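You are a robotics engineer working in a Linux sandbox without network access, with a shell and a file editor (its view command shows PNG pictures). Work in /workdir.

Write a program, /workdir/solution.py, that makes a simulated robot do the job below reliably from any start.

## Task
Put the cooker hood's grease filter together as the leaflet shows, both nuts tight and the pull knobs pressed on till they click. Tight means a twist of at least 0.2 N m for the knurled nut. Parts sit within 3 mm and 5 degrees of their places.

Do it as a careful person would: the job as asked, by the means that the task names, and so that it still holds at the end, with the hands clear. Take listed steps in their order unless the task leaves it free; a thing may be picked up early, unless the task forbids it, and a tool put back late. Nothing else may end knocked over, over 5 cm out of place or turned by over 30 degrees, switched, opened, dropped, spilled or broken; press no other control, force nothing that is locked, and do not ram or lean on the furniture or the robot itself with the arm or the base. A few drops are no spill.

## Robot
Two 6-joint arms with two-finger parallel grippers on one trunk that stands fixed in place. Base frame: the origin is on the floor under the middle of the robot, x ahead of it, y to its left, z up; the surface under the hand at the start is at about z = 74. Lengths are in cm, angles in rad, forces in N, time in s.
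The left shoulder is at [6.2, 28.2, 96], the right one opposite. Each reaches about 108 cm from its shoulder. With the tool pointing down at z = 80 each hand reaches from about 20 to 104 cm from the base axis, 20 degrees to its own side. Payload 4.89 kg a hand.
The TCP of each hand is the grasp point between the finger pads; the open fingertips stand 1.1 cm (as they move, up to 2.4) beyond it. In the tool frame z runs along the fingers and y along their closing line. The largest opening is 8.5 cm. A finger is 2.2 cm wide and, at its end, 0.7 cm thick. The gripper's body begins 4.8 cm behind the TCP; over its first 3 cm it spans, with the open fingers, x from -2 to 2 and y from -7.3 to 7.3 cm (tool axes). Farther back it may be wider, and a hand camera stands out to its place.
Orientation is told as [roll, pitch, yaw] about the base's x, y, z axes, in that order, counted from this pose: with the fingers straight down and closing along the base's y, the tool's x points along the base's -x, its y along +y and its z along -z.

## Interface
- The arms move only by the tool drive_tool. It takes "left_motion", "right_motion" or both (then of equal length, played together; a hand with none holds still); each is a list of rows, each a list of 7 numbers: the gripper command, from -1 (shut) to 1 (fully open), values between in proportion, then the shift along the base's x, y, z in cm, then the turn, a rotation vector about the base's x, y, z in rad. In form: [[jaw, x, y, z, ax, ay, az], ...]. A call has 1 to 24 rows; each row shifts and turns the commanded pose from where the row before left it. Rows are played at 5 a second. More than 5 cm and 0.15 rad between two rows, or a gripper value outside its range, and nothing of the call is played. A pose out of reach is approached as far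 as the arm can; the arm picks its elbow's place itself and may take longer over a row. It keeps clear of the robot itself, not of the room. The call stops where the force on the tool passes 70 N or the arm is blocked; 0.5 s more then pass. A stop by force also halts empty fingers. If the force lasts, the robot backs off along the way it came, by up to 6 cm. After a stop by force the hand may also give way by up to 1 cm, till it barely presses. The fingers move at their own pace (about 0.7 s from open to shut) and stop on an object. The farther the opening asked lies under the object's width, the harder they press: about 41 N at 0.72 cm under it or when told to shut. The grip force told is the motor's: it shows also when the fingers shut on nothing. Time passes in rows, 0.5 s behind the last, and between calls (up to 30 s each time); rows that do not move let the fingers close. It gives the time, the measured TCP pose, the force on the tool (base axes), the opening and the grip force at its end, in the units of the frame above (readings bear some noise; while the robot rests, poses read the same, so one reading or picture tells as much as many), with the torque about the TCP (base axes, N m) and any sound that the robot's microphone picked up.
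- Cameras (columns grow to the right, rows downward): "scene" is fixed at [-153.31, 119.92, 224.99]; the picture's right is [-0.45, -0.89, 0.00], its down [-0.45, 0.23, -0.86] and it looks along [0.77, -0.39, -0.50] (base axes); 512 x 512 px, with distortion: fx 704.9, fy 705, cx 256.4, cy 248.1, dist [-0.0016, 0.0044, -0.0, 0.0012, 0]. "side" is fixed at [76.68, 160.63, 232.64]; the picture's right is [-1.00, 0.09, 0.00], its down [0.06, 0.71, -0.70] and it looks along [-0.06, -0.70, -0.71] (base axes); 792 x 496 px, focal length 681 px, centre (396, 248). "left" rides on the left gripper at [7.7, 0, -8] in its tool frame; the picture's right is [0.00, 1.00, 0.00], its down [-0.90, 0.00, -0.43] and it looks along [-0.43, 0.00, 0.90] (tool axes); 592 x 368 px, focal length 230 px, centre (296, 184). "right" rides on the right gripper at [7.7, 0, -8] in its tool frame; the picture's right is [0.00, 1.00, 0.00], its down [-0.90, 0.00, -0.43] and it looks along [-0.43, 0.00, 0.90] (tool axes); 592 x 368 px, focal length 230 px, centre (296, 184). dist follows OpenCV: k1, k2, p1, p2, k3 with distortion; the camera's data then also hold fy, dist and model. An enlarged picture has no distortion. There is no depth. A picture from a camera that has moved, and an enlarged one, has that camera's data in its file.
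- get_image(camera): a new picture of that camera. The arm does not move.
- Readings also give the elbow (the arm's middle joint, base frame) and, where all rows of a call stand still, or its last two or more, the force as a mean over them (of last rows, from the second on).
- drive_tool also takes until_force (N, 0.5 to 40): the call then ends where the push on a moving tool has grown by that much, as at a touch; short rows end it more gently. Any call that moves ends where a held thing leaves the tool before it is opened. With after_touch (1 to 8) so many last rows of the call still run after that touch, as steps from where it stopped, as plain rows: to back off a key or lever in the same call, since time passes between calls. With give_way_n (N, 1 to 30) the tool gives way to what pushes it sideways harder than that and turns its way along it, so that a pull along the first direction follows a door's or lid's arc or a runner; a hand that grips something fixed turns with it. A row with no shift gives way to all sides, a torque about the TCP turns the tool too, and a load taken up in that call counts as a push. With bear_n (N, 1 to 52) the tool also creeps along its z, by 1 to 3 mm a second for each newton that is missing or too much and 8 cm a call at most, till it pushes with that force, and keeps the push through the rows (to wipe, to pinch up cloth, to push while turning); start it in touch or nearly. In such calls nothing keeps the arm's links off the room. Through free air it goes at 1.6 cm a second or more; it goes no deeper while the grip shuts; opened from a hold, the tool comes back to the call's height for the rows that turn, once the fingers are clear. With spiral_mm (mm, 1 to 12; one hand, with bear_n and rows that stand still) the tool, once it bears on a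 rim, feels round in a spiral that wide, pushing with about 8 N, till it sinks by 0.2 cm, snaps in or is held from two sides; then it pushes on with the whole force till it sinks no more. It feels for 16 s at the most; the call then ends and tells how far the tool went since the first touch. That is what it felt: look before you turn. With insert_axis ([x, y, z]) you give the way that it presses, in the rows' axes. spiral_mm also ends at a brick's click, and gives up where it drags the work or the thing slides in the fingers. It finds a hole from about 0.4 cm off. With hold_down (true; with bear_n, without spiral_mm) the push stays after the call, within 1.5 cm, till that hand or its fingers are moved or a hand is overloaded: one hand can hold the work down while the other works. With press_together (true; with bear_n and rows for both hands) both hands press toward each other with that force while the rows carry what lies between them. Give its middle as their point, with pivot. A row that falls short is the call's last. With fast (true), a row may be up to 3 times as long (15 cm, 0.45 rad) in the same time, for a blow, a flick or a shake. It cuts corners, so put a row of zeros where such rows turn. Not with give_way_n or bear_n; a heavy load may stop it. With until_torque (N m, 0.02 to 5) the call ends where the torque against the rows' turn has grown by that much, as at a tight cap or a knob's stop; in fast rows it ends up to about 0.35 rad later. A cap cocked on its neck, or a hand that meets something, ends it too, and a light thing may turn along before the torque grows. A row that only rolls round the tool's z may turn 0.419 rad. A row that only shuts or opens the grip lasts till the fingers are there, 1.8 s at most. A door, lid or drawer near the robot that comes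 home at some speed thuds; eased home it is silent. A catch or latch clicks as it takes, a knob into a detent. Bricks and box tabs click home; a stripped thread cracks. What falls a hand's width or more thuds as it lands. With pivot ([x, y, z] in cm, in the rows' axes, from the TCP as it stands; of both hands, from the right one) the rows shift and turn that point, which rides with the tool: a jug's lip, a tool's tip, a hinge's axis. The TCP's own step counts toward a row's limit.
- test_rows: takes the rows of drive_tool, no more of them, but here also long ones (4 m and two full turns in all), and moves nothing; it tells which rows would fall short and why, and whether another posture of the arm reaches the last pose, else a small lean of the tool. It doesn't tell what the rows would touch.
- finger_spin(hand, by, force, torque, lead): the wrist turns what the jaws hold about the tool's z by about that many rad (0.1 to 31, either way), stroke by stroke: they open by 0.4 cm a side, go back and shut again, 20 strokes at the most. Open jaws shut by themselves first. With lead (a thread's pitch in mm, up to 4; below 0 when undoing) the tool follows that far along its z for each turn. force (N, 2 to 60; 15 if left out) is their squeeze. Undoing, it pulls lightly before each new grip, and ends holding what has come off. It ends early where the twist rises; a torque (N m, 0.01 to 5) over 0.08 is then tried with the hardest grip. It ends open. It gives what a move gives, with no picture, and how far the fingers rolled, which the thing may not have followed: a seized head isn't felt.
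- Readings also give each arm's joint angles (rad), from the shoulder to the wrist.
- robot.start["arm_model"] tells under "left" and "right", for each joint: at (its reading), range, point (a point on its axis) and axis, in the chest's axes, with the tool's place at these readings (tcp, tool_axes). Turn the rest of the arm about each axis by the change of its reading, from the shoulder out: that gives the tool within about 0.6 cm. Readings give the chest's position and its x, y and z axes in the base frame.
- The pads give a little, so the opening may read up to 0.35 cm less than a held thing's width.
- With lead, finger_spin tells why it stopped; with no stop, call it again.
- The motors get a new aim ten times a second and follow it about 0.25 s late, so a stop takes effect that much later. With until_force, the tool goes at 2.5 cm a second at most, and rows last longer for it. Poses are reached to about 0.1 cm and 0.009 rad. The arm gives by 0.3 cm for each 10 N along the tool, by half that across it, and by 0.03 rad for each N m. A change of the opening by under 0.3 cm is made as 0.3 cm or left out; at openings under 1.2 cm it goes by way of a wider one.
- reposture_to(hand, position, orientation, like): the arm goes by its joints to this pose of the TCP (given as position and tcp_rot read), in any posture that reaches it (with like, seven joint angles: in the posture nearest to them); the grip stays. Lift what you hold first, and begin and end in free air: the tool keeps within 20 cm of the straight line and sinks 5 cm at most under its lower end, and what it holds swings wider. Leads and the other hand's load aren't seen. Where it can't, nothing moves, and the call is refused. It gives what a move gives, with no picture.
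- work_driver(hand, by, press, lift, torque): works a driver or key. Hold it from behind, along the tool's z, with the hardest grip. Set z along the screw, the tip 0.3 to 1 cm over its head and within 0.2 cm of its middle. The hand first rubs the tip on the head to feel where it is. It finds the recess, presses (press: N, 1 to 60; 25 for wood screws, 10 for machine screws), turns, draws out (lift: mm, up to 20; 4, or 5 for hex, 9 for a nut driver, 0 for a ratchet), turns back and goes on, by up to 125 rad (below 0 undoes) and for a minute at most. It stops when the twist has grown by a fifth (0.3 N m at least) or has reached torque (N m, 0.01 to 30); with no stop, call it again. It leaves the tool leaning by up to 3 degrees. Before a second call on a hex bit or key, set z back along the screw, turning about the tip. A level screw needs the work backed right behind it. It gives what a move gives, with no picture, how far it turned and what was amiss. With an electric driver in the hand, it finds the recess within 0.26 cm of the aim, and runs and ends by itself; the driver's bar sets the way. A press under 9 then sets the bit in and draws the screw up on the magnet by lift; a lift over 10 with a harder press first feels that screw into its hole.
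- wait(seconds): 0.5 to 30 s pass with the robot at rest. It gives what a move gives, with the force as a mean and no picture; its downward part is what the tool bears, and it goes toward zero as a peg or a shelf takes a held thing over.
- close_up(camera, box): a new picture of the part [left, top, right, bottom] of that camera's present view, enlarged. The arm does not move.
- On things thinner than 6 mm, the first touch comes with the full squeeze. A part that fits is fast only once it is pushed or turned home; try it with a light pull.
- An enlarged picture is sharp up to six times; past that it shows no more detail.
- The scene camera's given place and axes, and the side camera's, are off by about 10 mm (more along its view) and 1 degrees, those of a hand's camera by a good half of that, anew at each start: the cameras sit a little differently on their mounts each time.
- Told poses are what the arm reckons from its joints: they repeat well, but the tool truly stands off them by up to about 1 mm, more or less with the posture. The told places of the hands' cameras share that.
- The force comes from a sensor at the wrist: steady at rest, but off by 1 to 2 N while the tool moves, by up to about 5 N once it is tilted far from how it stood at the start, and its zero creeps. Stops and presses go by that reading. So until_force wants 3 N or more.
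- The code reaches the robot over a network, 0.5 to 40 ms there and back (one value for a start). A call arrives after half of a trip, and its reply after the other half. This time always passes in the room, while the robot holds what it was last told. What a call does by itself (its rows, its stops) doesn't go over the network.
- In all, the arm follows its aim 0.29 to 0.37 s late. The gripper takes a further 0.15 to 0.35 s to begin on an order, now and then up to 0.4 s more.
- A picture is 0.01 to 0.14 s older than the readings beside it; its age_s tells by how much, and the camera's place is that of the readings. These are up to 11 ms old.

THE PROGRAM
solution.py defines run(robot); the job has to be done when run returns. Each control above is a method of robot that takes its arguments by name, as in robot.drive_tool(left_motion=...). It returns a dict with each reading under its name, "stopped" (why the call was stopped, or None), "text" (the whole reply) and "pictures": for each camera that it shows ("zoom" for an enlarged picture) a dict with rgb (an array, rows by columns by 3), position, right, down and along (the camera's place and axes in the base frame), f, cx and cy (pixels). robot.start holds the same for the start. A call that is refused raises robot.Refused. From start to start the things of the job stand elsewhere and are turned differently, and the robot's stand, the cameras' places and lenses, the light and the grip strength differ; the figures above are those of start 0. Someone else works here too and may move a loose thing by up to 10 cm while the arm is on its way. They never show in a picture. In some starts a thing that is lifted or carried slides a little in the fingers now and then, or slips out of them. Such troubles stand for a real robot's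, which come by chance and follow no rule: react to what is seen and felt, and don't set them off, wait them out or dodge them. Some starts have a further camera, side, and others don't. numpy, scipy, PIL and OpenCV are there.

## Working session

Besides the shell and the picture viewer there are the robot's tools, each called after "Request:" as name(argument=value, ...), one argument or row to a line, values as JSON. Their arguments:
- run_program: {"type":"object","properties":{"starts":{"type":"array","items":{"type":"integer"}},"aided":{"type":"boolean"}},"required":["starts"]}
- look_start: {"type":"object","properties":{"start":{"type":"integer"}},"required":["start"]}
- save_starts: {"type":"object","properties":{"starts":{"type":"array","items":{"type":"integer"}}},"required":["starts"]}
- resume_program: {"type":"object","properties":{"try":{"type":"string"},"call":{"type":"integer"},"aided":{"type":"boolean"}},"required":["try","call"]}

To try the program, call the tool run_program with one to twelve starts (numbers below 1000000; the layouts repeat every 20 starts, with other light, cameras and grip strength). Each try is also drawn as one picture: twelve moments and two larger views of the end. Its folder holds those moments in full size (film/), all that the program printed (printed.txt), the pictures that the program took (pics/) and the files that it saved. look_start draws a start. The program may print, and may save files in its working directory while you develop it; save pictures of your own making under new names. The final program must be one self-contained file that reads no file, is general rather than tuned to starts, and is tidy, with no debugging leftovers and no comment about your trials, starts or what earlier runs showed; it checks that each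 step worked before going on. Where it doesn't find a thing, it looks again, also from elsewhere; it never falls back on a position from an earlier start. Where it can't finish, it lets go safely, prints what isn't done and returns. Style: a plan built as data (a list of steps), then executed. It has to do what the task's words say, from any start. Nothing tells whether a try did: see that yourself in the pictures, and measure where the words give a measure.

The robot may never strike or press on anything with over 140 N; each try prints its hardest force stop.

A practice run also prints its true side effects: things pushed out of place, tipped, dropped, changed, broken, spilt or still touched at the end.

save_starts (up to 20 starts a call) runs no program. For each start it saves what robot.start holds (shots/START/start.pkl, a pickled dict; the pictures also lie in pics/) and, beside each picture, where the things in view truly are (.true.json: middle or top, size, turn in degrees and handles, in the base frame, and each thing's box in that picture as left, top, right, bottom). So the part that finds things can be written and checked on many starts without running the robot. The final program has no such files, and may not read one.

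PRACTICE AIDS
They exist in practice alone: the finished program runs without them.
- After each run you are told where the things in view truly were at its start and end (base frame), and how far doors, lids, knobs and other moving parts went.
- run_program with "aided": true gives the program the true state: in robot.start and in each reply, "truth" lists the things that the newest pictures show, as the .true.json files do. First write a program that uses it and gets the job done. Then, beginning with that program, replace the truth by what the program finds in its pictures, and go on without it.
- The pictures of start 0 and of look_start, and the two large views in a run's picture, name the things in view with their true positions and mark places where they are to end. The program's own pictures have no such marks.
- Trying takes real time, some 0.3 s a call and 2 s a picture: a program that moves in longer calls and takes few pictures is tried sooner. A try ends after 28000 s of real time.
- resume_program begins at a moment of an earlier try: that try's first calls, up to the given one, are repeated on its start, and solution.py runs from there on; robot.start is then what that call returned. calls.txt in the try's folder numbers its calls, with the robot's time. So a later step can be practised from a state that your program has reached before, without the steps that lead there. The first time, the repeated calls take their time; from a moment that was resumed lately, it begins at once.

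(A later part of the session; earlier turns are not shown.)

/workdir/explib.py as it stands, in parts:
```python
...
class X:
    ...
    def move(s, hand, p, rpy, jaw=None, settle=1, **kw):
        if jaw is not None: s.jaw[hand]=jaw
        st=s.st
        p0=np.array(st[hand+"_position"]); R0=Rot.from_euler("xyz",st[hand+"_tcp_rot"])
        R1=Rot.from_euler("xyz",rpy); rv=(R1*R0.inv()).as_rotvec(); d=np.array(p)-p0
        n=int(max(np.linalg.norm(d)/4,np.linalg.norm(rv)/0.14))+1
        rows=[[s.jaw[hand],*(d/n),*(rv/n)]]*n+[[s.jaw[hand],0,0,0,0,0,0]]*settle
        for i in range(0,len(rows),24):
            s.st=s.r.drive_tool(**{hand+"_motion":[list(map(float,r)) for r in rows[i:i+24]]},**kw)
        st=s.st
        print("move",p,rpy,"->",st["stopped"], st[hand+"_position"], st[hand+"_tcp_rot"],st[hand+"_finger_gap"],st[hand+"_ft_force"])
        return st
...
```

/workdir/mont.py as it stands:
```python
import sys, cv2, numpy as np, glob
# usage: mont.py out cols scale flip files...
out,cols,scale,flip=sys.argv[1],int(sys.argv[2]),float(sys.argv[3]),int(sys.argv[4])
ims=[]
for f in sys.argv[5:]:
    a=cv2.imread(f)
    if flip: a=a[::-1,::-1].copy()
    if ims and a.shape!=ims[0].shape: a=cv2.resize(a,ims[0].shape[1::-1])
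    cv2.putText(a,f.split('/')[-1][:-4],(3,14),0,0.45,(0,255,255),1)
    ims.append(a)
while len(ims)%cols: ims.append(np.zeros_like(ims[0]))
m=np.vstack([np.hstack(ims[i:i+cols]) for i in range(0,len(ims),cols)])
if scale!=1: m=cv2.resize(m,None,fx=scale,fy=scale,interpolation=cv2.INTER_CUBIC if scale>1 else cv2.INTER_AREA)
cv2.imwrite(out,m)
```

```bash
cd /workdir; ls runs/004_start0; head -20 runs/004_start0/printed.txt; python3 - <<'E'
import pickle, cv2, numpy as np
L=pickle.load(open('runs/004_start0/log.pkl','rb'))
import os; os.makedirs('tmp/d4',exist_ok=True)
for i,c in enumerate(L):
    cv2.imwrite(f'tmp/d4/{i:02d}.png',c['rgb'][:,:,::-1])
print([(i,c['tag'],c['zoom']) for i,c in enumerate(L)])
E
python3 mont.py tmp/a.png 3 0.9 0 tmp/d4/{28,30,32,34,36,38,40,42,44,46,48,50,52,54,56}.png
```

```text
calls.txt
film
film.png
log.pkl
pics
printed.txt
solution.py
move [50, -40, 104] [0, 0, 0] -> None [50.01, -39.99, 103.96] [0.0, -0.002, 0.0] 8.53 [1.0, 0.0, -0.1]
move [78.11  5.   94.47] [0, 0.4445, 0] -> None [77.23, 7.12, 95.41] [-0.002, 0.401, -0.002] 8.53 [0.4, 1.2, 2.4]
move [79.11  5.   86.47] [0, 0.4445, 0] -> None [77.82, 6.21, 91.39] [-0.005, 0.415, -0.003] 8.53 [0.9, 0.5, 2.1]
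move [70.76  5.   91.4 ] [0, 0.004500000000000004, 0] -> None [70.78, 5.08, 91.36] [0.0, 0.005, 0.003] 8.53 [-0.8, -0.6, 0.4]
move [72.6   8.97 92.82] [0, 0.2445, 1.5] -> None [72.62, 8.95, 92.82] [0.0, 0.25, 1.501] 8.53 [0.5, -0.8, -0.6]
move [72.93  5.28 94.64] [0, 0.14450000000000002, 0.8] -> None [72.9, 5.23, 94.69] [-0.004, 0.136, 0.799] 8.53 [-0.1, 0.2, 0.4]
move [72.93  4.72 94.64] [0, 0.14450000000000002, -0.8] -> None [72.91, 4.76, 94.61] [0.007, 0.148, -0.799] 8.53 [-0.1, 0.0, 1.2]
move [72.6   1.03 92.82] [0, 0.2445, -1.5] -> None [72.63, 1.04, 92.85] [-0.007, 0.244, -1.501] 8.53 [-0.6, -0.5, 1.3]
move [72.19  6.82 89.75] [0, -0.15549999999999997, -1.5] -> None [72.16, 6.79, 89.7] [0.004, -0.157, -1.499] 8.53 [0.1, -0.8, -0.5]
move [67.32  5.   89.1 ] [0, -0.25549999999999995, 0] -> None [67.34, 5.09, 89.16] [0.0, -0.253, -0.004] 8.53 [-0.2, -1.7, -0.7]
move [72.17 18.5  86.16] [0, 0.004500000000000004, 0] -> None [72.15, 18.49, 86.19] [-0.004, 0.007, 0.002] 8.53 [-0.2, -1.3, 0.3]
move [68.15 18.5  85.02] [0, -0.4555, 0] -> None [68.16, 18.46, 85.01] [0.004, -0.454, 0.0] 8.53 [-0.5, -2.1, -1.2]
move [76.11 18.5  85.47] [0, 0.4445, 0] -> None [76.2, 18.56, 85.51] [0.002, 0.441, 0.0] 8.53 [0.1, 1.0, 2.7]
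move [76.37  5.   83.42] [0, -0.35550000000000004, 0] -> None [76.32, 4.99, 83.4] [-0.002, -0.356, -0.002] 8.53 [-1.1, -1.5, -0.9]
move [79.02 16.   84.12] [0, -0.055499999999999994, 0] -> None [78.98, 16.02, 84.14] [-0.003, -0.056, 0.005] 8.53 [-0.2, -1.4, 0.5]
move [83.51  5.   83.47] [0, 0.4445, 0] -> None [82.45, 7.55, 83.57] [-0.002, 0.328, -0.003] 8.53 [0.7, 0.8, 1.8]
move [78.38 12.42 83.42] [0, -0.35550000000000004, 1.4] -> None [78.41, 12.4, 83.47] [0.0, -0.356, 1.403] 8.53 [-0.6, -0.5, 1.7]
move [61.71  8.6  83.47] [0, 0.4445, 0] -> None [61.64, 8.55, 83.5] [0.0, 0.443, -0.004] 8.53 [0.6, 0.9, 2.0]
move [53.75  8.6  83.02] [0, -0.4555, 0] -> None [53.77, 8.61, 83.01] [-0.002, -0.452, 0.007] 8.53 [-1.1, -2.0, -1.3]
move [61.81  1.4  83.77] [0, 0.4445, 0] -> None [61.87, 1.45, 83.76] [-0.002, 0.442, -0.002] 8.53 [-0.3, 1.0, 2.6]
[(0, 'frame', 1), (1, 'frame', 2.2), (2, 'frame', 2.2), (3, 'frame', 1), (4, 'frame', 2.2), (5, 'frame', 2.2), (6, 'frame', 1), (7, 'frame', 2.2), (8, 'frame', 2.2), (9, 'frame', 1), (10, 'frame', 2.2), (11, 'frame', 2.2), (12, 'frame', 1), (13, 'frame', 2.2), (14, 'frame', 2.2), (15, 'frame', 1), (16, 'frame', 2.2), (17, 'frame', 2.2), (18, 'frame', 1), (19, 'frame', 2.2), (20, 'frame', 2.2), (21, 'frame', 1), (22, 'frame', 2.2), (23, 'frame', 2.2), (24, 'frame', 1), (25, 'frame', 2.2), (26, 'frame', 2.2), (27, 'close', 1), (28, 'close', 5), (29, 'close', 1), (30, 'close', 5), (31, 'close', 1), (32, 'close', 5), (33, 'close', 1), (34, 'close', 5), (35, 'close', 1), (36, 'close', 5), (37, 'close', 1), (38, 'close', 5), (39, 'close', 1), (40, 'close', 5), (41, 'part', 1), (42, 'part', 6), (43, 'part', 1), (44, 'part', 6), (45, 'part', 1), (46, 'part', 6), (47, 'part', 1), (48, 'part', 6), (49, 'part', 1), (50, 'part', 6), (51, 'part', 1),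 (52, 'part', 6), (53, 'part', 1), (54, 'part', 6), (55, 'part', 1), (56, 'part', 6), (57, 'finger', 1), (58, 'finger', 1), (59, 'finger', 1), (60, 'finger', 1), (61, 'finger', 1), (62, 'finger', 1), (63, 'finger', 1)]
```

View /workdir/tmp/a.png

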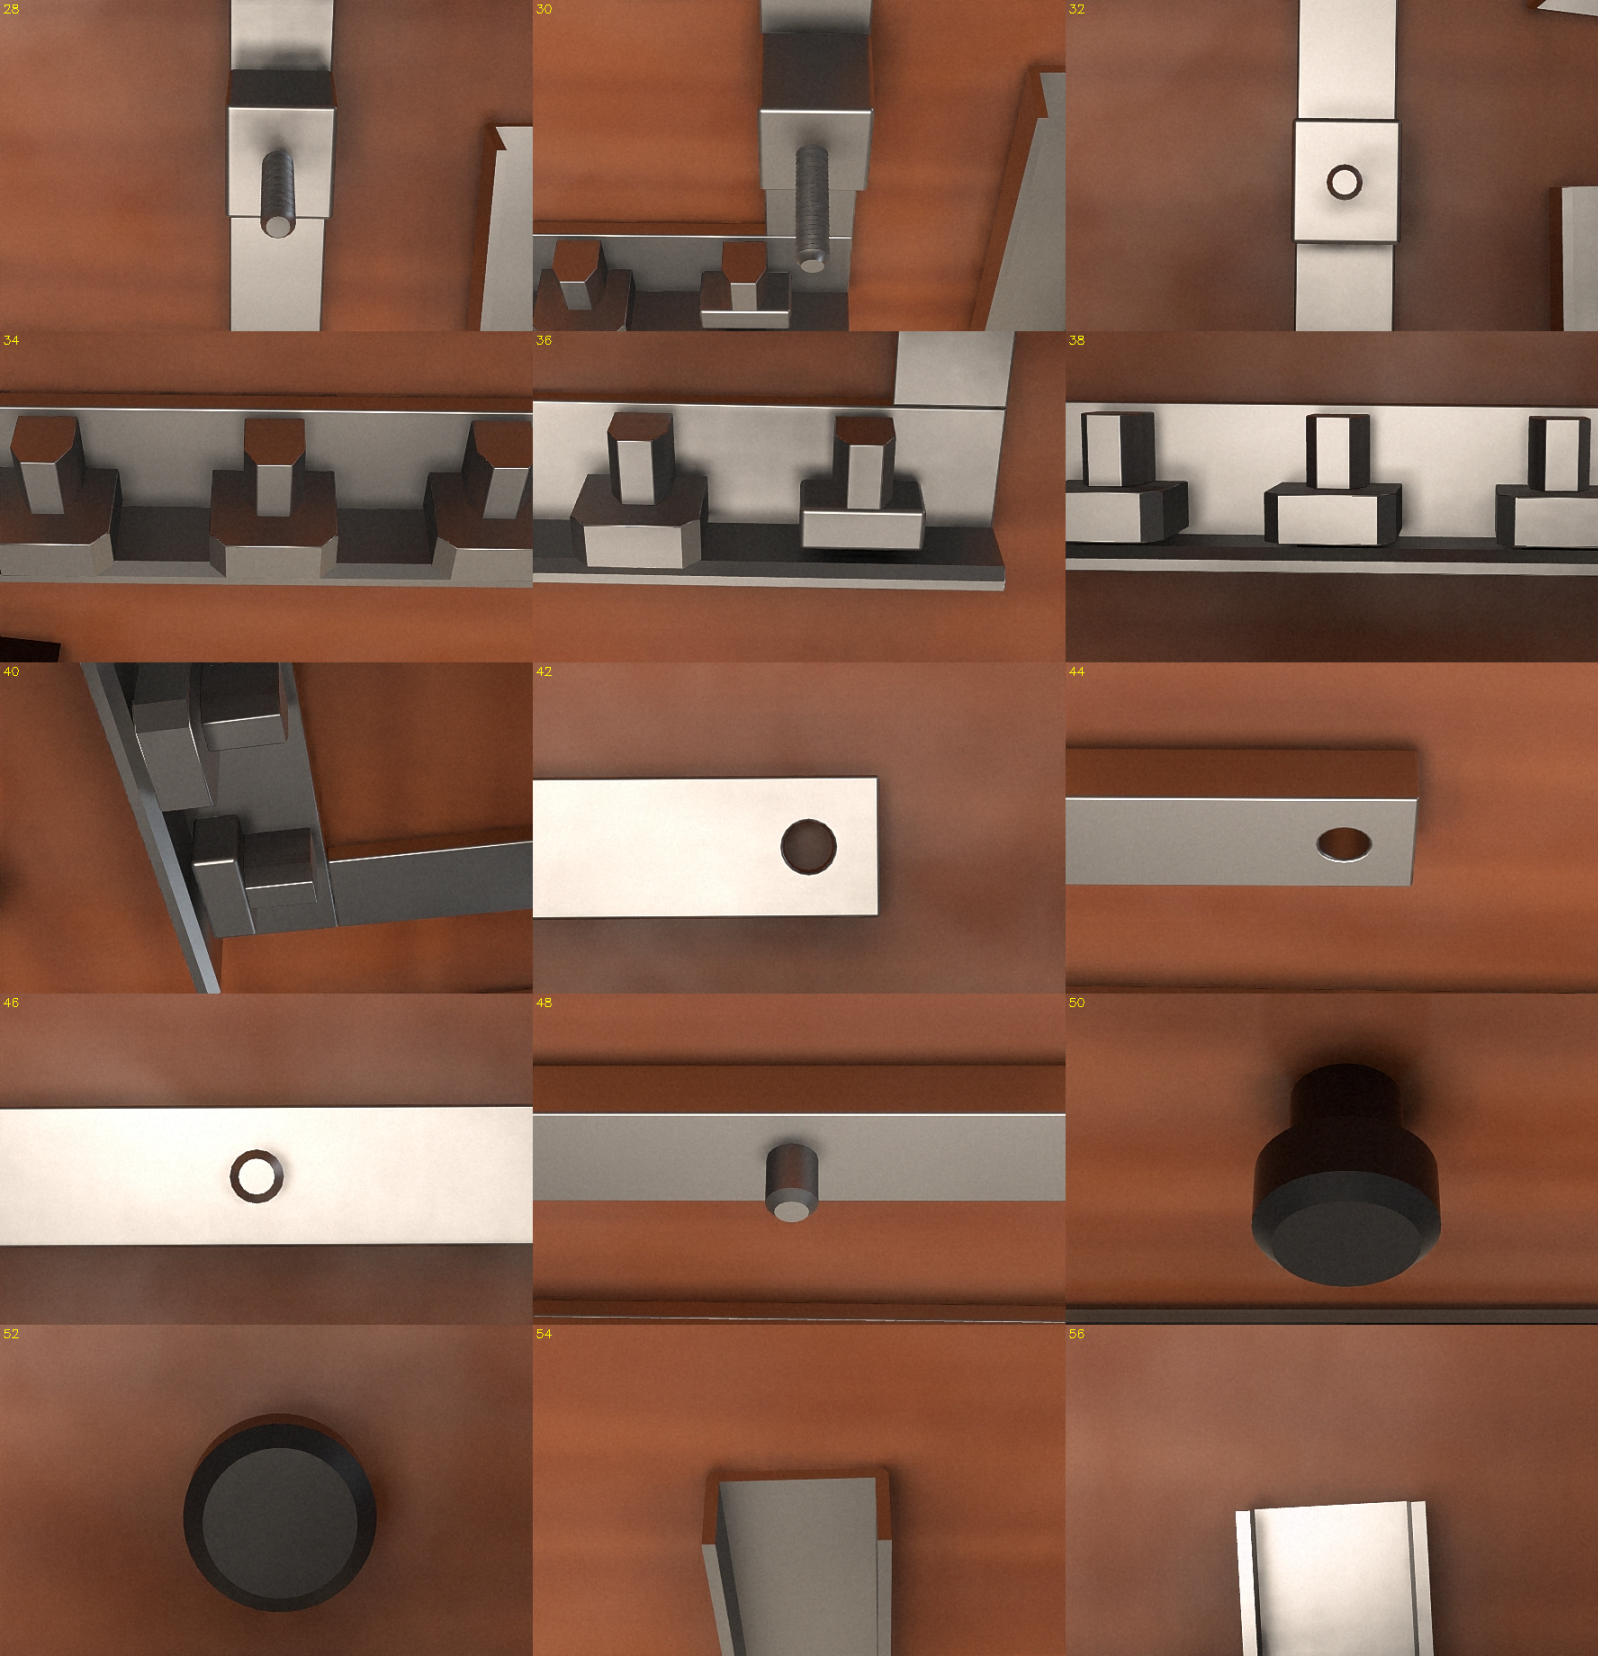

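```bash
cd /workdir; python3 mont.py tmp/a.png 2 1.0 0 tmp/d4/{57,58,60,61,62,63}.png
```

```text
(no output)
```

View /workdir/tmp/a.png

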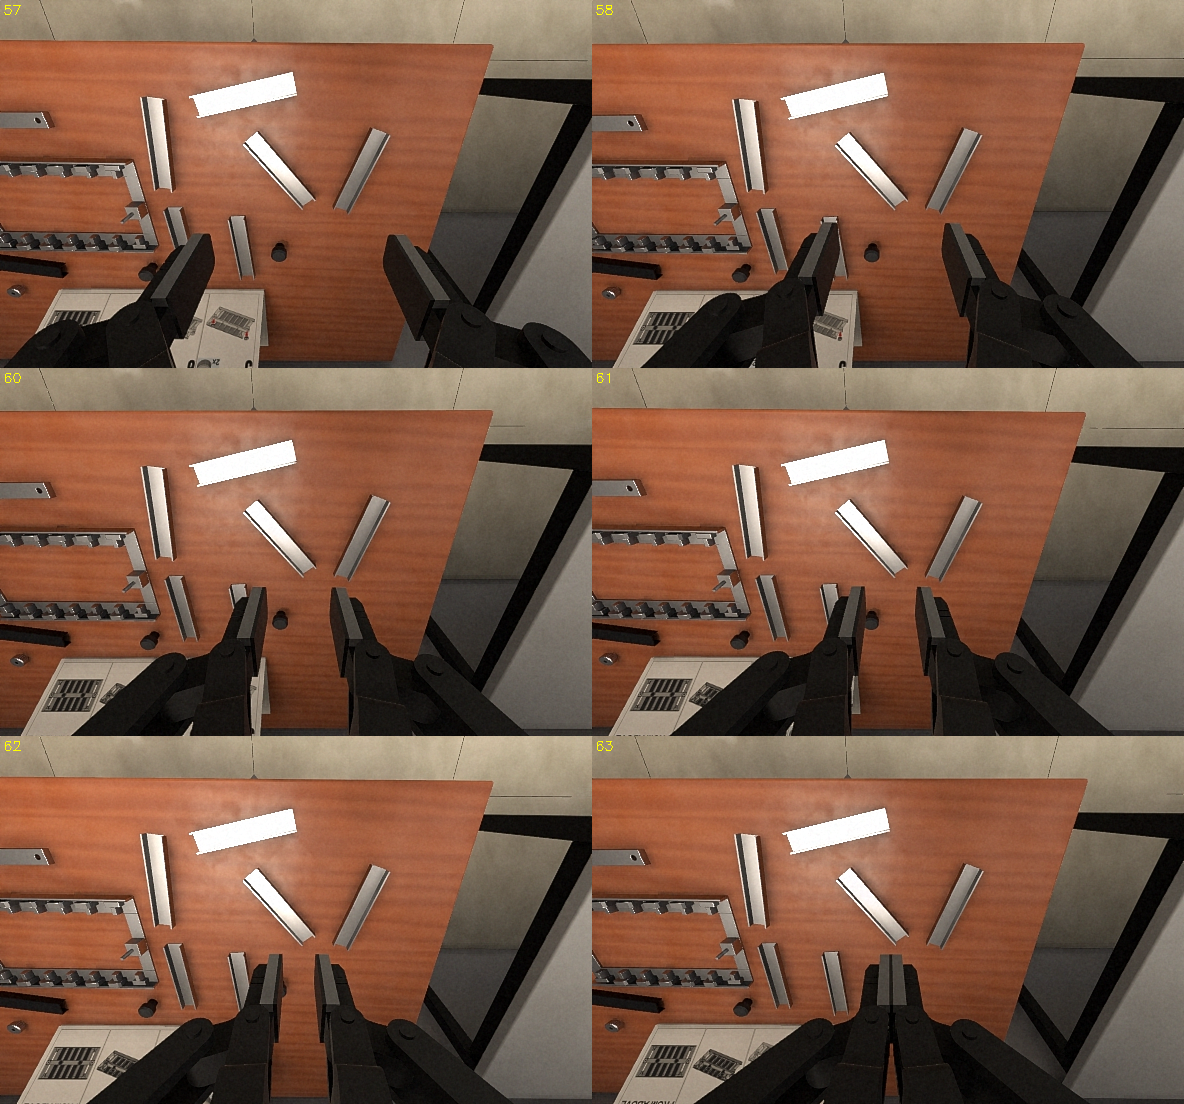

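```bash
cd /workdir; cat > measure.py <<'E'
import numpy as np, cv2, pickle
from scipy.spatial import ConvexHull
from scipy.spatial.transform import Rotation as Rot
from scipy.optimize import least_squares
from scipy.ndimage import map_coordinates
def prism(sec,axis,a,b):
    """sec: 2d points; extruded along axis"""
    out=[]
    for t in (a,b):
        for p in sec:
            q=list(p); q.insert(axis,t); out.append(q)
    n=len(sec)
    E=[(i,(i+1)%n) for i in range(n)]+[(n+i,n+(i+1)%n) for i in range(n)]+[(i,n+i) for i in range(n)]
    return np.array(out,float),E
def box(x0,x1,y0,y1,z0,z1): return prism([(x0,y0),(x1,y0),(x1,y1),(x0,y1)],2,z0,z1)
def lathe(c,prof,n=16):
    a=np.arange(n)*2*np.pi/n
    V=np.array([[c[0]+r*np.cos(t),c[1]+r*np.sin(t),z] for r,z in prof for t in a])
    E=[(k*n+i,k*n+(i+1)%n) for k in range(len(prof)) for i in range(n)]
    return V,E
def planes(V):
    return np.unique(np.round(ConvexHull(V).equations,6),axis=0)
def hidden(P,eye,sol,eps=0.01):
    h=np.zeros(len(P),bool); D=eye-P
    for q in sol:
        a=P@q[:,:3].T+q[:,3]+eps; b=D@q[:,:3].T
        with np.errstate(divide='ignore',invalid='ignore'): t=-a/b
        lo=np.where(b<0,t,0).max(1).clip(0); hi=np.where(b>0,t,1).min(1).clip(None,1)
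        h|=lo<hi
    return h
def samples(S,layout=None,step=0.25):
    V=np.vstack([s[0] for s in S]); off=np.cumsum([0]+[len(s[0]) for s in S])
    if layout is None:
        I,J,T=[],[],[]
        for s,o in zip(S,off):
            for i,j in s[1]:
                l=np.linalg.norm(V[o+i]-V[o+j]); n=max(1,int(l/step))
                for k in range(n): I.append(o+i);J.append(o+j);T.append((k+.5)/n)
        layout=np.array(I),np.array(J),np.array(T)[:,None]
    I,J,T=layout; d=V[J]-V[I]
    return V[I]+T*d, d/np.linalg.norm(d,axis=1)[:,None], layout
def cam(c,k):
    R=np.array([c['right'],c['down'],c['along']]).T
    return c['position']+R@k[:3], R@Rot.from_rotvec(k[3:6]).as_matrix(), c['f']*(1+k[6])
def proj(c,k,P):
    p,R,f=cam(c,k); q=(P-p)@R
    return q[:,:2]/q[:,2:]*f+[c['cx']+PP[0],c['cy']+PP[1]]
PP=[-0.5,-0.5]
def search(c,uv,n,rad):
    if 'f32' not in c: c['f32']=cv2.GaussianBlur(np.sqrt(c['rgb'].astype(np.float32)+4)*16,(0,0),0.7)
    s=np.arange(-rad-1,rad+1.01,0.5); t=np.c_[-n[:,1],n[:,0]]
    prof=0
    for w in (-1,0,1):
        m=(uv[:,None]+w*t[:,None]+s[None,:,None]*n[:,None]).astype(np.float32)
        prof=prof+cv2.remap(c['f32'],m[...,0],m[...,1],cv2.INTER_LINEAR)/3
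    g=np.linalg.norm(prof[:,2:]-prof[:,:-2],axis=2); s=s[1:-1]
    pk=(g[:,1:-1]>=g[:,:-2])&(g[:,1:-1]>g[:,2:])&(g[:,1:-1]>5)
    sc=np.where(pk,np.sqrt(g[:,1:-1])*np.exp(-0.5*(s[1:-1]/(0.5*rad))**2),0); i=sc.argmax(1)+1; r=np.arange(len(g))
    a,b,d=g[r,i-1],g[r,i],g[r,i+1]
    return s[i]+0.25*(a-d)/np.minimum(a-2*b+d,-1e-6), sc.max(1)>0
def fingermask(c,uv):
    u=(uv[:,0]-c['cx'])/c['f']*229.9; v=(uv[:,1]-c['cy'])/c['f']*229.9+184
    return (v>228)&(np.abs(u)>78)&(np.abs(u)<125+(v-228)*1.6)|(v>355)
def place(P,pose):
    return Rot.from_rotvec([0,0,pose[3]]).apply(P)+pose[:3]
def fit(pics,model,dims,free,pose,k,rads,freek=range(7),freepose=range(4),perview=True,zmin=0.05,verbose=True,step=0.25):
    dims=dict(dims); pose=np.array(pose,float); k=np.array(k,float); freek=list(freek); freepose=list(freepose)
    keys=sorted({tuple(np.round(c['tcp'],0))+tuple(np.round(c['rot'],1)) for c in pics}); vid=[keys.index(tuple(np.round(c['tcp'],0))+tuple(np.round(c['rot'],1))) for c in pics]
    dv=np.zeros((len(keys),3))
    for rad in rads:
        S=model(dims); P,T,lay=samples(S,step=step); sol=[planes(place(s[0],pose)) for s in S]
        W=place(P,pose); W2=place(P+0.01*T,pose); obs=[]
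        for c,v in zip(pics,vid):
            uv=proj(c,k,W+dv[v]); t=proj(c,k,W2+dv[v])-uv; ln=np.linalg.norm(t,axis=1); t/=ln[:,None]; n=np.c_[-t[:,1],t[:,0]]
            ok=(P[:,2]>zmin)&(uv>6).all(1)&(uv<[586,362]).all(1)&~fingermask(c,uv)&(ln>0.003*c['f']/np.linalg.norm(W-c['position'],axis=1))
            idx=np.flatnonzero(ok); idx=idx[~hidden(W[idx],cam(c,k)[0],sol)]
            if not len(idx): obs.append(None); continue
            scale=c['f']/np.linalg.norm(W[idx]-c['position'],axis=1).mean()
            o,good=search(c,uv[idx],n[idx],max(1.5,round(rad*scale*2)/2))
            idx=idx[good]; obs.append((idx,uv[idx]+o[good,None]*n[idx],n[idx],scale))
        def unpack(x):
            d=dict(dims); d.update(zip(free,x)); p=pose.copy(); p[freepose]=x[len(free):len(free)+len(freepose)]
            kk=k.copy(); a=len(free)+len(freepose); kk[freek]=x[a:a+len(freek)]
            return d,p,kk,(x[a+len(freek):].reshape(-1,3) if perview else dv)
        def res(x):
            d,p,kk,w=unpack(x); W=place(samples(model(d),lay)[0],p); r=[]
            for c,v,o in zip(pics,vid,obs):
                if o: r.append(((proj(c,kk,W[o[0]]+w[v])-o[1])*o[2]).sum(1)/o[3])
            return np.concatenate(r+[w.ravel()*1.0,(x[:len(free)]-x0[:len(free)])*0.3])
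        x0=np.r_[[dims[f] for f in free],pose[freepose],k[freek],dv.ravel() if perview else []]
        x=x0.copy()
        for it in range(3):
            r=res(x); J=np.array([(res(x+1e-5*e)-r)/1e-5 for e in np.eye(len(x))]).T
            for j in range(4):
                dx=np.zeros(len(x)) if j==0 else dx
                w=1/(1+((r+J@dx)/(rad/4))**2); w[-(dv.size+len(free)):]=1
                dx=-np.linalg.solve((J*w[:,None]).T@J+1e-9*np.eye(len(x)),(J*w[:,None]).T@r)
            x=x+dx
            if it==1: break
        dims,pose,k,dv=unpack(x); r=res(x)
        if verbose: print('rad',rad,'n',len(r),'med',np.round(np.median(abs(r)),4),np.round(pose,3),np.round(k,4),flush=True)
    return dims,pose,k,[dv[v] for v in vid]
def overlay(c,k,S,pose,dv=0,sc=2):
    P,T,_=samples(S,step=0.06); W=place(P,pose)+dv; sol=[planes(place(s[0],pose)+dv) for s in S]
    W=W[~hidden(W,cam(c,k)[0],sol)]; uv=(proj(c,k,W)+0.5)*sc
    im=cv2.resize(c['rgb'][:,:,::-1],None,fx=sc,fy=sc,interpolation=cv2.INTER_CUBIC)
    for u,v in uv.astype(int):
        if 0<=u<im.shape[1] and 0<=v<im.shape[0]: im[v,u]=(0,255,0)
    return im
def frame(d):
    g=lambda n:d[n]; S=[]
    for s in (-1,1):
        S.append(box(*sorted((s*g('vi'),s*g('W'))),-g('L'),g('L'),0,g('t')))
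        S.append(box(-g('vi'),g('vi'),*sorted((s*g('ui'),s*g('L'))),0,g('t')))
        S.append(prism([(s*g('vw'),0),(s*g('W'),0),(s*g('W'),g('hw')),(s*g('vw2'),g('hw')),(s*g('vw'),g('hw2'))],1,-g('L'),g('L')))
        S.append(box(-g('bv'),g('bv'),*sorted((s*g('ui'),s*g('L'))),0,g('hb')))
        S.append(lathe((0,s*g('us')),[(0.3,g('hb')),(g('rs'),g('hs'))]))
        for i in range(-3,4):
            u=i*g('p')
            S.append(prism([(u-g('n'),0),(u+g('n'),0),(u+g('n'),g('hn2')),(u+g('n2'),g('hn')),(u-g('n2'),g('hn')),(u-g('n'),g('hn2'))],0,s*g('vn'),s*g('vb')))
            if abs(i)<3: S.append(prism([(u-g('b'),0),(u+g('b'),0),(u+g('b'),g('hk2')),(u+g('b2'),g('hk')),(u-g('b2'),g('hk')),(u-g('b'),g('hk2'))],0,s*g('vb'),s*g('vb2')))
            else: S.append(box(*sorted((s*g('vb'),s*g('vb2'))),u-g('be'),u+g('be'),0,g('he')))
    return S
D0=dict(L=14.6,W=8.5,t=0.4,vi=5.5,ui=12.6,vw=8.15,vw2=8.35,hw=2.0,hw2=1.8,bv=1.2,hb=2.1,us=13.6,rs=0.21,hs=4.9,p=4.0,n=0.5,n2=0.27,hn=1.4,hn2=1.15,vn=5.7,vb=7.1,vb2=8.1,b=1.1,b2=0.87,hk=1.9,hk2=1.7,be=1.1,he=1.4)
E
cat > m1.py <<'E'
from measure import *
L=pickle.load(open('runs/004_start0/log.pkl','rb'))
pics=[c for c in L if c['tag']=='frame' and c['zoom']==1]
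# plate only first
plate=lambda d: frame(d)[:2]+frame(d)[19:21]
d,pose,k,dv=fit(pics,frame,D0,[],[72.6,5,74,0],np.zeros(7),[1.0,0.8,0.6,0.4,0.4],freek=range(6),perview=False,step=0.5)
cv2.imwrite('tmp/a.png',np.vstack([overlay(L[i],k,frame(d),pose) for i in (7,13)]))
pickle.dump((d,pose,k),open('tmp/m1.pkl','wb'))
E
time python3 m1.py
```

```text
rad 1.0 n 10344 med 0.1203 [ 7.2570e+01  4.9890e+00  7.4019e+01 -8.0000e-03] [ 0.0241  0.0891  0.0291  0.0061 -0.0045 -0.0005  0.    ]
rad 0.8 n 10335 med 0.0979 [ 7.2560e+01  4.9880e+00  7.4026e+01 -9.0000e-03] [-0.0089  0.0612  0.0696  0.0067 -0.0045 -0.003   0.    ]
rad 0.6 n 10325 med 0.085 [ 7.2552e+01  4.9810e+00  7.4032e+01 -1.1000e-02] [-0.0553  0.0333  0.0862  0.0066 -0.004  -0.0017  0.    ]
rad 0.4 n 10302 med 0.076 [ 7.2551e+01  4.9730e+00  7.4030e+01 -1.2000e-02] [-0.0846  0.0052  0.0813  0.006  -0.0035 -0.0016  0.    ]
rad 0.4 n 10314 med 0.0741 [ 7.2554e+01  4.9680e+00  7.4032e+01 -1.4000e-02] [-0.1019 -0.0006  0.072   0.0058 -0.0033 -0.0005  0.    ]
real	0m2.712s
user	0m2.387s
sys	0m0.298s
```

View /workdir/tmp/a.png

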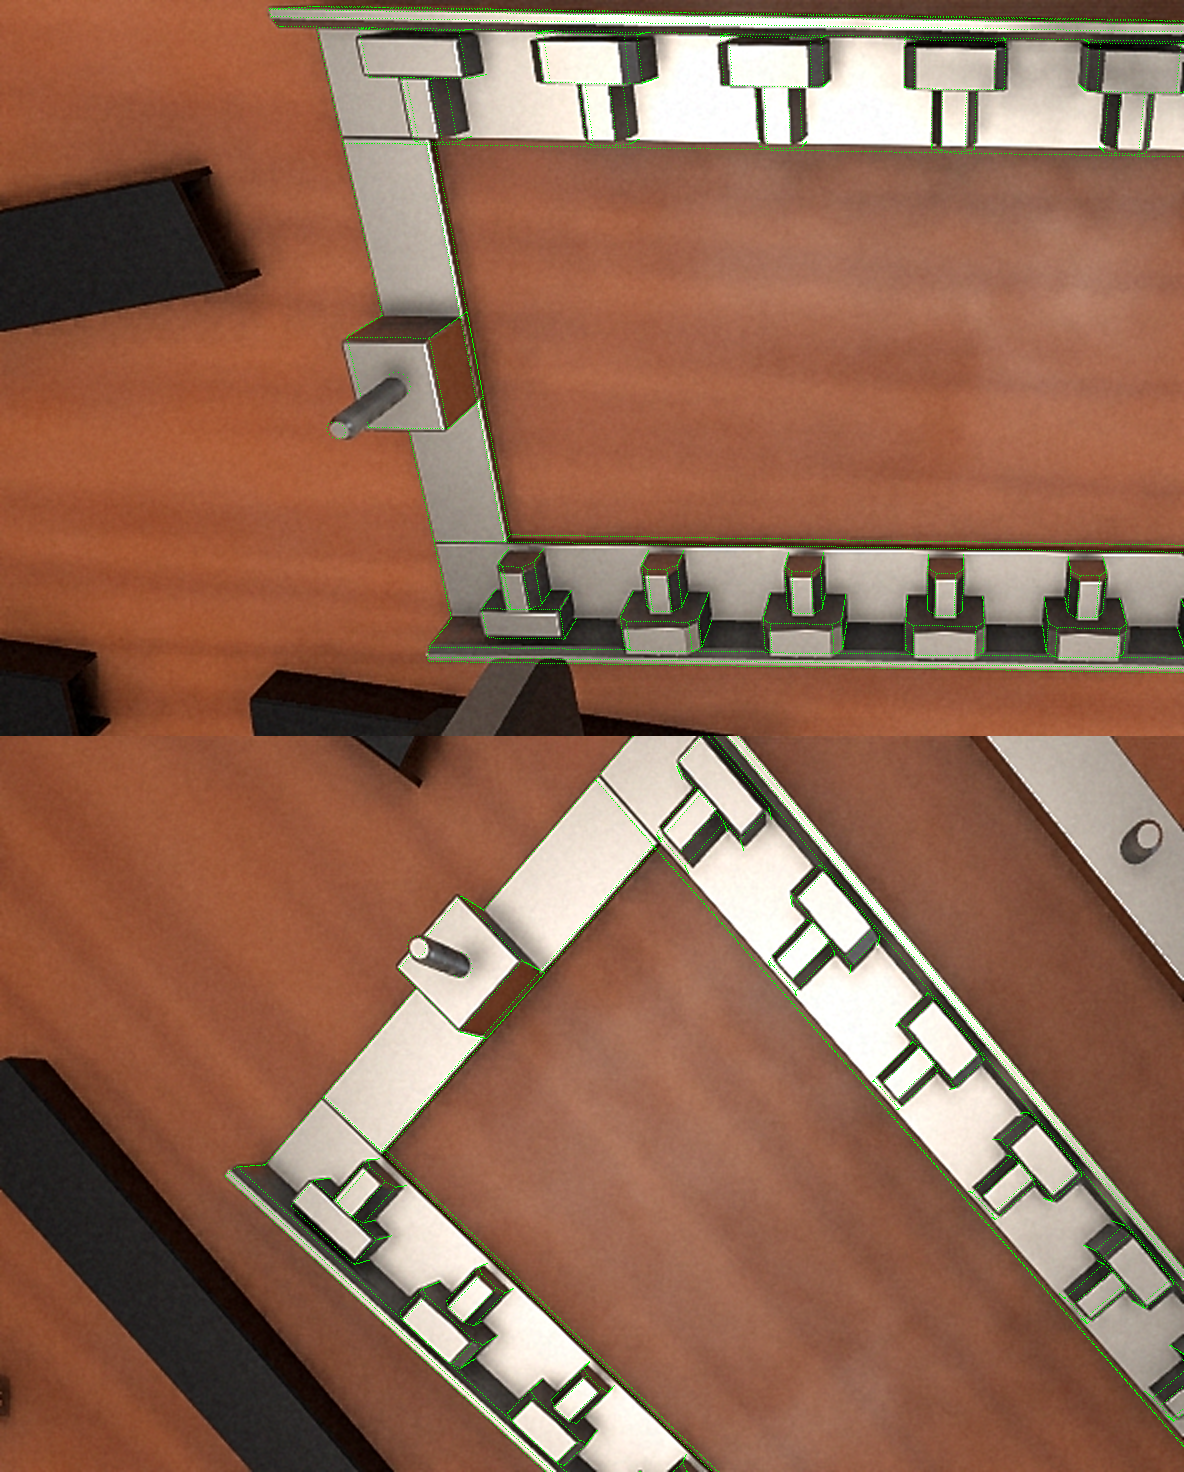

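```bash
cd /workdir; cat > m2.py <<'E'
from measure import *
np.set_printoptions(suppress=True,linewidth=150)
L=pickle.load(open('runs/004_start0/log.pkl','rb'))
d,pose,k=pickle.load(open('tmp/m1.pkl','rb'))
pics=[c for c in L if c['tag'] in('frame','close') and c['zoom']>1]
free=[f for f in d if f not in('L',)]
d,pose,k,dv=fit(pics,frame,d,['vi','ui','W','t','hb','hs','p','vn','vb'],pose,k,[0.35,0.3,0.25,0.2],freek=range(6),perview=False,step=0.3)
print({a:round(float(b),3) for a,b in d.items()})
d,pose,k,dv=fit(pics,frame,d,free,pose,k,[0.2,0.15,0.15,0.12,0.1,0.1,0.08,0.08],freek=range(7),perview=True,step=0.3)
print({a:round(float(b),3) for a,b in d.items()}); print(np.round(dv,3)[::2])
pickle.dump((d,pose,k),open('tmp/m2.pkl','wb'))
cv2.imwrite('tmp/a.png',np.vstack([np.hstack([overlay(pics[i],k,frame(d),pose,dv[i],1) for i in p]) for p in ((-6,-4),(-3,-2),(-1,-5))]))
E
time python3 m2.py
```

```text
rad 0.35 n 22005 med 0.0401 [72.551  4.962 74.039 -0.011] [-0.1303 -0.0545 -0.039   0.0036 -0.0021 -0.0035  0.    ]
rad 0.3 n 21909 med 0.0337 [72.549  4.961 74.023 -0.009] [-0.1381 -0.076  -0.0617  0.0029 -0.0017 -0.005   0.    ]
rad 0.25 n 21203 med 0.0306 [72.55   4.96  74.013 -0.009] [-0.1401 -0.0804 -0.0676  0.0028 -0.0016 -0.0055  0.    ]
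rad 0.2 n 20967 med 0.0291 [72.55   4.96  74.008 -0.009] [-0.1379 -0.0785 -0.0698  0.0028 -0.0017 -0.0056  0.    ]
{'L': 14.6, 'W': 8.542, 't': 0.401, 'vi': 5.665, 'ui': 12.587, 'vw': 8.15, 'vw2': 8.35, 'hw': 2.0, 'hw2': 1.8, 'bv': 1.2, 'hb': 2.436, 'us': 13.6, 'rs': 0.21, 'hs': 4.923, 'p': 4.049, 'n': 0.5, 'n2': 0.27, 'hn': 1.4, 'hn2': 1.15, 'vn': 5.838, 'vb': 7.212, 'vb2': 8.1, 'b': 1.1, 'b2': 0.87, 'hk': 1.9, 'hk2': 1.7, 'be': 1.1, 'he': 1.4}
rad 0.2 n 21005 med 0.0121 [72.533  4.963 74.075 -0.011] [-0.1676 -0.1076  0.073   0.0022 -0.0012 -0.0031 -0.0005]
rad 0.15 n 20821 med 0.0108 [72.531  4.961 74.064 -0.011] [-0.1721 -0.1179  0.0943  0.0021 -0.0011 -0.0032 -0.0001]
rad 0.15 n 20773 med 0.0107 [72.532  4.961 74.062 -0.011] [-0.1732 -0.1173  0.0968  0.0022 -0.0011 -0.0033 -0.    ]
rad 0.12 n 20671 med 0.0103 [72.532  4.961 74.062 -0.011] [-0.1736 -0.1192  0.0974  0.0021 -0.001  -0.0034  0.0001]
rad 0.1 n 20467 med 0.0099 [72.533  4.961 74.067 -0.011] [-0.1732 -0.1188  0.0953  0.0021 -0.001  -0.0034  0.0001]
rad 0.1 n 20462 med 0.0098 [72.534  4.961 74.071 -0.011] [-0.173  -0.1175  0.0947  0.0021 -0.001  -0.0034  0.    ]
rad 0.08 n 20359 med 0.0096 [72.533  4.961 74.073 -0.011] [-0.1731 -0.1188  0.0923  0.002  -0.001  -0.0035  0.0001]
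rad 0.08 n 20336 med 0.0095 [72.533  4.961 74.074 -0.011] [-0.1729 -0.1189  0.0919  0.002  -0.001  -0.0035  0.0002]
{'L': 14.6, 'W': 8.498, 't': 0.261, 'vi': 5.647, 'ui': 12.543, 'vw': 8.091, 'vw2': 8.286, 'hw': 1.914, 'hw2': 1.708, 'bv': 1.159, 'hb': 2.323, 'us': 13.535, 'rs': 0.201, 'hs': 4.807, 'p': 4.007, 'n': 0.528, 'n2': 0.295, 'hn': 1.471, 'hn2': 1.116, 'vn': 5.826, 'vb': 7.1, 'vb2': 7.955, 'b': 1.124, 'b2': 0.841, 'hk': 2.207, 'hk2': 1.891, 'be': 1.069, 'he': 1.436}
[[ 0.008 -0.003 -0.015]
 [ 0.012  0.011 -0.014]
 [-0.003  0.005  0.008]
 [ 0.038 -0.    -0.005]
 [ 0.009 -0.002 -0.018]
 [ 0.023 -0.009  0.005]
 [ 0.014  0.024 -0.014]
 [-0.014 -0.003  0.013]
 [ 0.018 -0.009  0.   ]
 [-0.013 -0.023 -0.011]
 [-0.033 -0.024 -0.008]
 [-0.03   0.016 -0.014]
 [-0.033 -0.014  0.04 ]]
real	0m17.137s
user	0m17.305s
sys	0m0.327s
```

View /workdir/tmp/a.png

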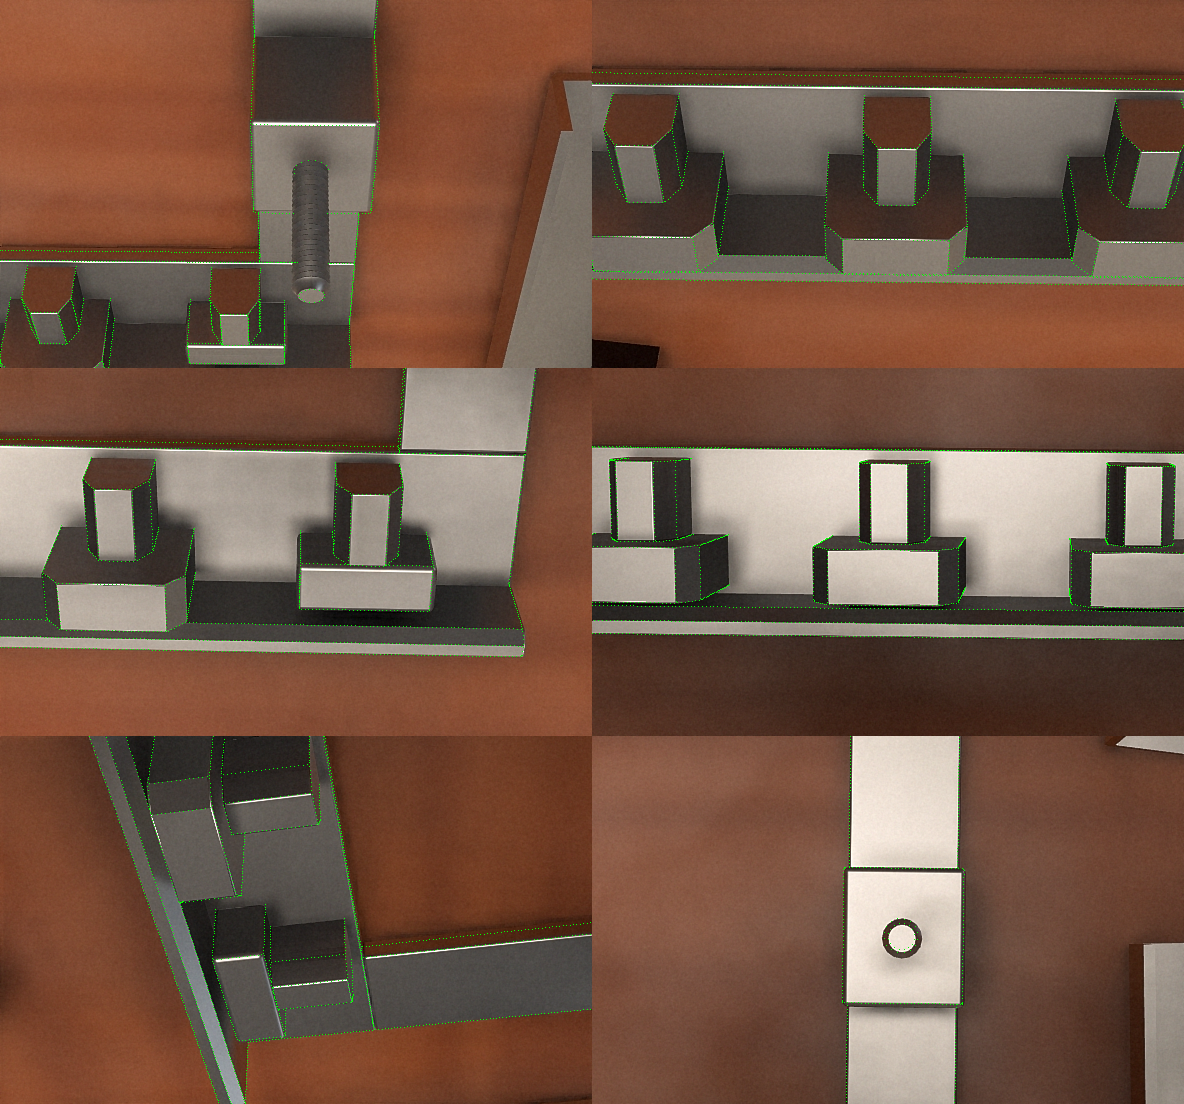

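```bash
cd /workdir; cat > m3.py <<'E'
from measure import *
import measure, json
np.set_printoptions(suppress=True,linewidth=150)
L=pickle.load(open('runs/004_start0/log.pkl','rb'))
d,pose,k=pickle.load(open('tmp/m2.pkl','rb'))
pics=[c for c in L if c['tag'] in('frame','close') and c['zoom']>1]
for n in ('t','hw','hw2','hb','hs','hn','hn2','hk','hk2','he'): d[n]+=0.093
pose[2]-=0.093; d['p']=4.0; d['hs']=4.9; k[6]=0
d,pose,k,dv=fit(pics,frame,d,[f for f in d if f not in('p','hs')],pose,k,[0.1,0.08,0.08],freek=range(6),perview=True,step=0.3,zmin=0.2)
print({a:round(float(b),3) for a,b in d.items()})
pickle.dump((d,pose,k),open('tmp/m3.pkl','wb'))
pr=lambda d:print({a:round(float(b),3) for a,b in d.items()})
def bar(d):
    S=[box(-d['w'],d['w'],-d['L'],d['L'],0,d['h'])]
    for s in(-1,1):
        S.append(lathe((0,s*d['pin']),[(d['r'],d['h']),(d['r'],d['h2']),(d['r2'],d['H'])]))
        S.append(lathe((0,s*d['hole']),[(d['rh'],d['h']-0.01),(d['rh'],d['h']+0.001)]))
    return S
B=dict(w=1.1,L=14.6,h=0.9,pin=6.2,r=0.4,r2=0.27,h2=1.87,H=2.0,hole=13.5,rh=0.43)
pb=[L[i] for i in (41,42,43,44,45,46,47,48)]+[c for c in L if c['tag']=='frame' and c['zoom']==1]
b,p,_,dv=fit(pb,bar,B,['h'],[58.35,-4.9,73.98,0.015],k,[0.6,0.4,0.3],freek=[],freepose=[0,1,3],perview=False,verbose=False)
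b,p,_,dv=fit(pb,bar,b,list(b),p,k,[0.4,0.3,0.2,0.15,0.1,0.1],freek=[],freepose=[0,1,3],perview=True,verbose=False); pr(b); print(p)
ims=[overlay(L[i],k,bar(b),p,dv[i-41],1) for i in (44,48)]
def knob(d): return [lathe((0,0),[(d['rn'],0),(d['rn'],d['hn'])],24),lathe((0,0),[(d['R'],d['hn']),(d['R'],d['h2']),(d['R2'],d['H'])],24)]
K=dict(rn=0.85,hn=1.4,R=1.4,h2=2.55,R2=1.12,H=2.8)
pk=[L[i] for i in (50,52)]
b,p,_,dv=fit(pk,knob,K,list(K),[86.3,17,73.98,0],k,[0.3,0.2,0.15,0.1,0.1],freek=[],freepose=[0,1],perview=False,verbose=False,zmin=-1); pr(b); print(p)
ims+=[overlay(c,k,knob(b),p,0,1) for c in pk]
def trough(d): return [box(-7,7,-d['w'],d['w'],0,d['f']),box(-7,7,-d['w'],-d['wi'],0,d['h']),box(-7,7,d['wi'],d['w'],0,d['h'])]
T=dict(w=1.4,wi=1.2,f=0.2,h=1.4)
pk=[L[i] for i in (54,56,53,55)]
b,p,_,dv=fit(pk,trough,T,list(T),[81.4,35.2,73.98,0.05],k,[0.3,0.2,0.15,0.1,0.1],freek=[],freepose=[0,1,3],perview=False,verbose=False); pr(b); print(p)
ims+=[overlay(c,k,trough(b),p,0,1) for c in pk[:2]]
def load(f):
    c={a:(np.array(b) if isinstance(b,list) else b) for a,b in json.load(open(f+'.json')).items()}; c['rgb']=cv2.imread(f+'.png')[:,:,::-1].copy(); c['tcp']=c['position']; c['rot']=c['along']; return c
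c=load('runs/003_start0/pics/026_zoom')
def nut(d): return [lathe((0,0),[(d['rn'],0),(d['rn'],d['hn'])],24),lathe((0,0),[(d['R'],d['hn']),(d['R'],d['h2']),(d['R2'],d['H'])],24),lathe((0,0),[(d['rh'],d['H']-.01),(d['rh'],d['H']+.001)],24)]
N=dict(rn=0.8,hn=0.4,R=1.3,h2=1.3,R2=1.15,H=1.4,rh=0.32)
b,p,_,dv=fit([c],nut,N,['R2','rh','hn'],[92.55,-12.1,73.98,0],k,[0.3,0.2,0.15,0.1,0.1],freek=[],freepose=[0,1],perview=False,verbose=False); pr(b); print(p)
ims+=[overlay(c,k,nut(b),p,0,1)]
c=load('runs/003_start0/pics/018_zoom')
def baf(d): return [box(-d['w'],d['w'],-8,8,d['f'],d['h']),box(-d['w'],-d['wi'],-8,8,0,d['h']),box(d['wi'],d['w'],-8,8,0,d['h'])]
T=dict(w=1.4,wi=1.2,f=1.2,h=1.4)
b,p,_,dv=fit([c,load('runs/003_start0/pics/010_left')],baf,T,['wi'],[70.5,-20.7,73.98,0.19],k,[0.3,0.2,0.15,0.1,0.1],freek=[],freepose=[0,1,3],perview=False,verbose=False,zmin=-1); pr(b); print(p)
ims+=[overlay(c,k,baf(b),p,0,1)]
cv2.imwrite('tmp/a.png',np.vstack([np.hstack(ims[i:i+2]) for i in range(0,8,2)]))
E
time python3 m3.py
```

```text
rad 0.1 n 20854 med 0.0106 [72.535  4.97  73.982 -0.011] [-0.1721 -0.1189  0.1272  0.0021 -0.0011 -0.0034  0.    ]
rad 0.08 n 20470 med 0.0097 [72.535  4.968 73.987 -0.011] [-0.1755 -0.1185  0.1279  0.0021 -0.001  -0.0035  0.    ]
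rad 0.08 n 20775 med 0.0097 [72.535  4.968 73.988 -0.011] [-0.1749 -0.1181  0.1273  0.0021 -0.001  -0.0035  0.    ]
{'L': 14.576, 'W': 8.484, 't': 0.36, 'vi': 5.637, 'ui': 12.522, 'vw': 8.077, 'vw2': 8.272, 'hw': 2.011, 'hw2': 1.804, 'bv': 1.161, 'hb': 2.421, 'us': 13.511, 'rs': 0.201, 'hs': 4.9, 'p': 4.0, 'n': 0.525, 'n2': 0.295, 'hn': 1.568, 'hn2': 1.219, 'vn': 5.817, 'vb': 7.088, 'vb2': 7.941, 'b': 1.122, 'b2': 0.84, 'hk': 2.303, 'hk2': 1.988, 'be': 1.065, 'he': 1.533}
{'w': 1.082, 'L': 14.604, 'h': 0.974, 'pin': 6.016, 'r': 0.401, 'r2': 0.236, 'h2': 1.871, 'H': 1.978, 'hole': 13.514, 'rh': 0.375}
[58.38671457 -4.96015391 73.98        0.00634037]
{'rn': 0.899, 'hn': 1.507, 'R': 1.41, 'h2': 2.507, 'R2': 1.109, 'H': 2.811}
[86.28457304 16.97353917 73.98        0.        ]
{'w': 1.314, 'wi': 1.31, 'f': 0.243, 'h': 1.39}
[81.41586939 35.2126412  73.98        0.05502386]
{'rn': 0.8, 'hn': 0.402, 'R': 1.3, 'h2': 1.3, 'R2': 1.159, 'H': 1.4, 'rh': 0.328}
[ 92.56274529 -12.15811614  73.98         0.        ]
{'w': 1.4, 'wi': 1.396, 'f': 1.2, 'h': 1.4}
[ 70.39974123 -20.82325025  73.98         0.18676323]
real	0m4.985s
user	0m6.550s
sys	0m0.279s
```

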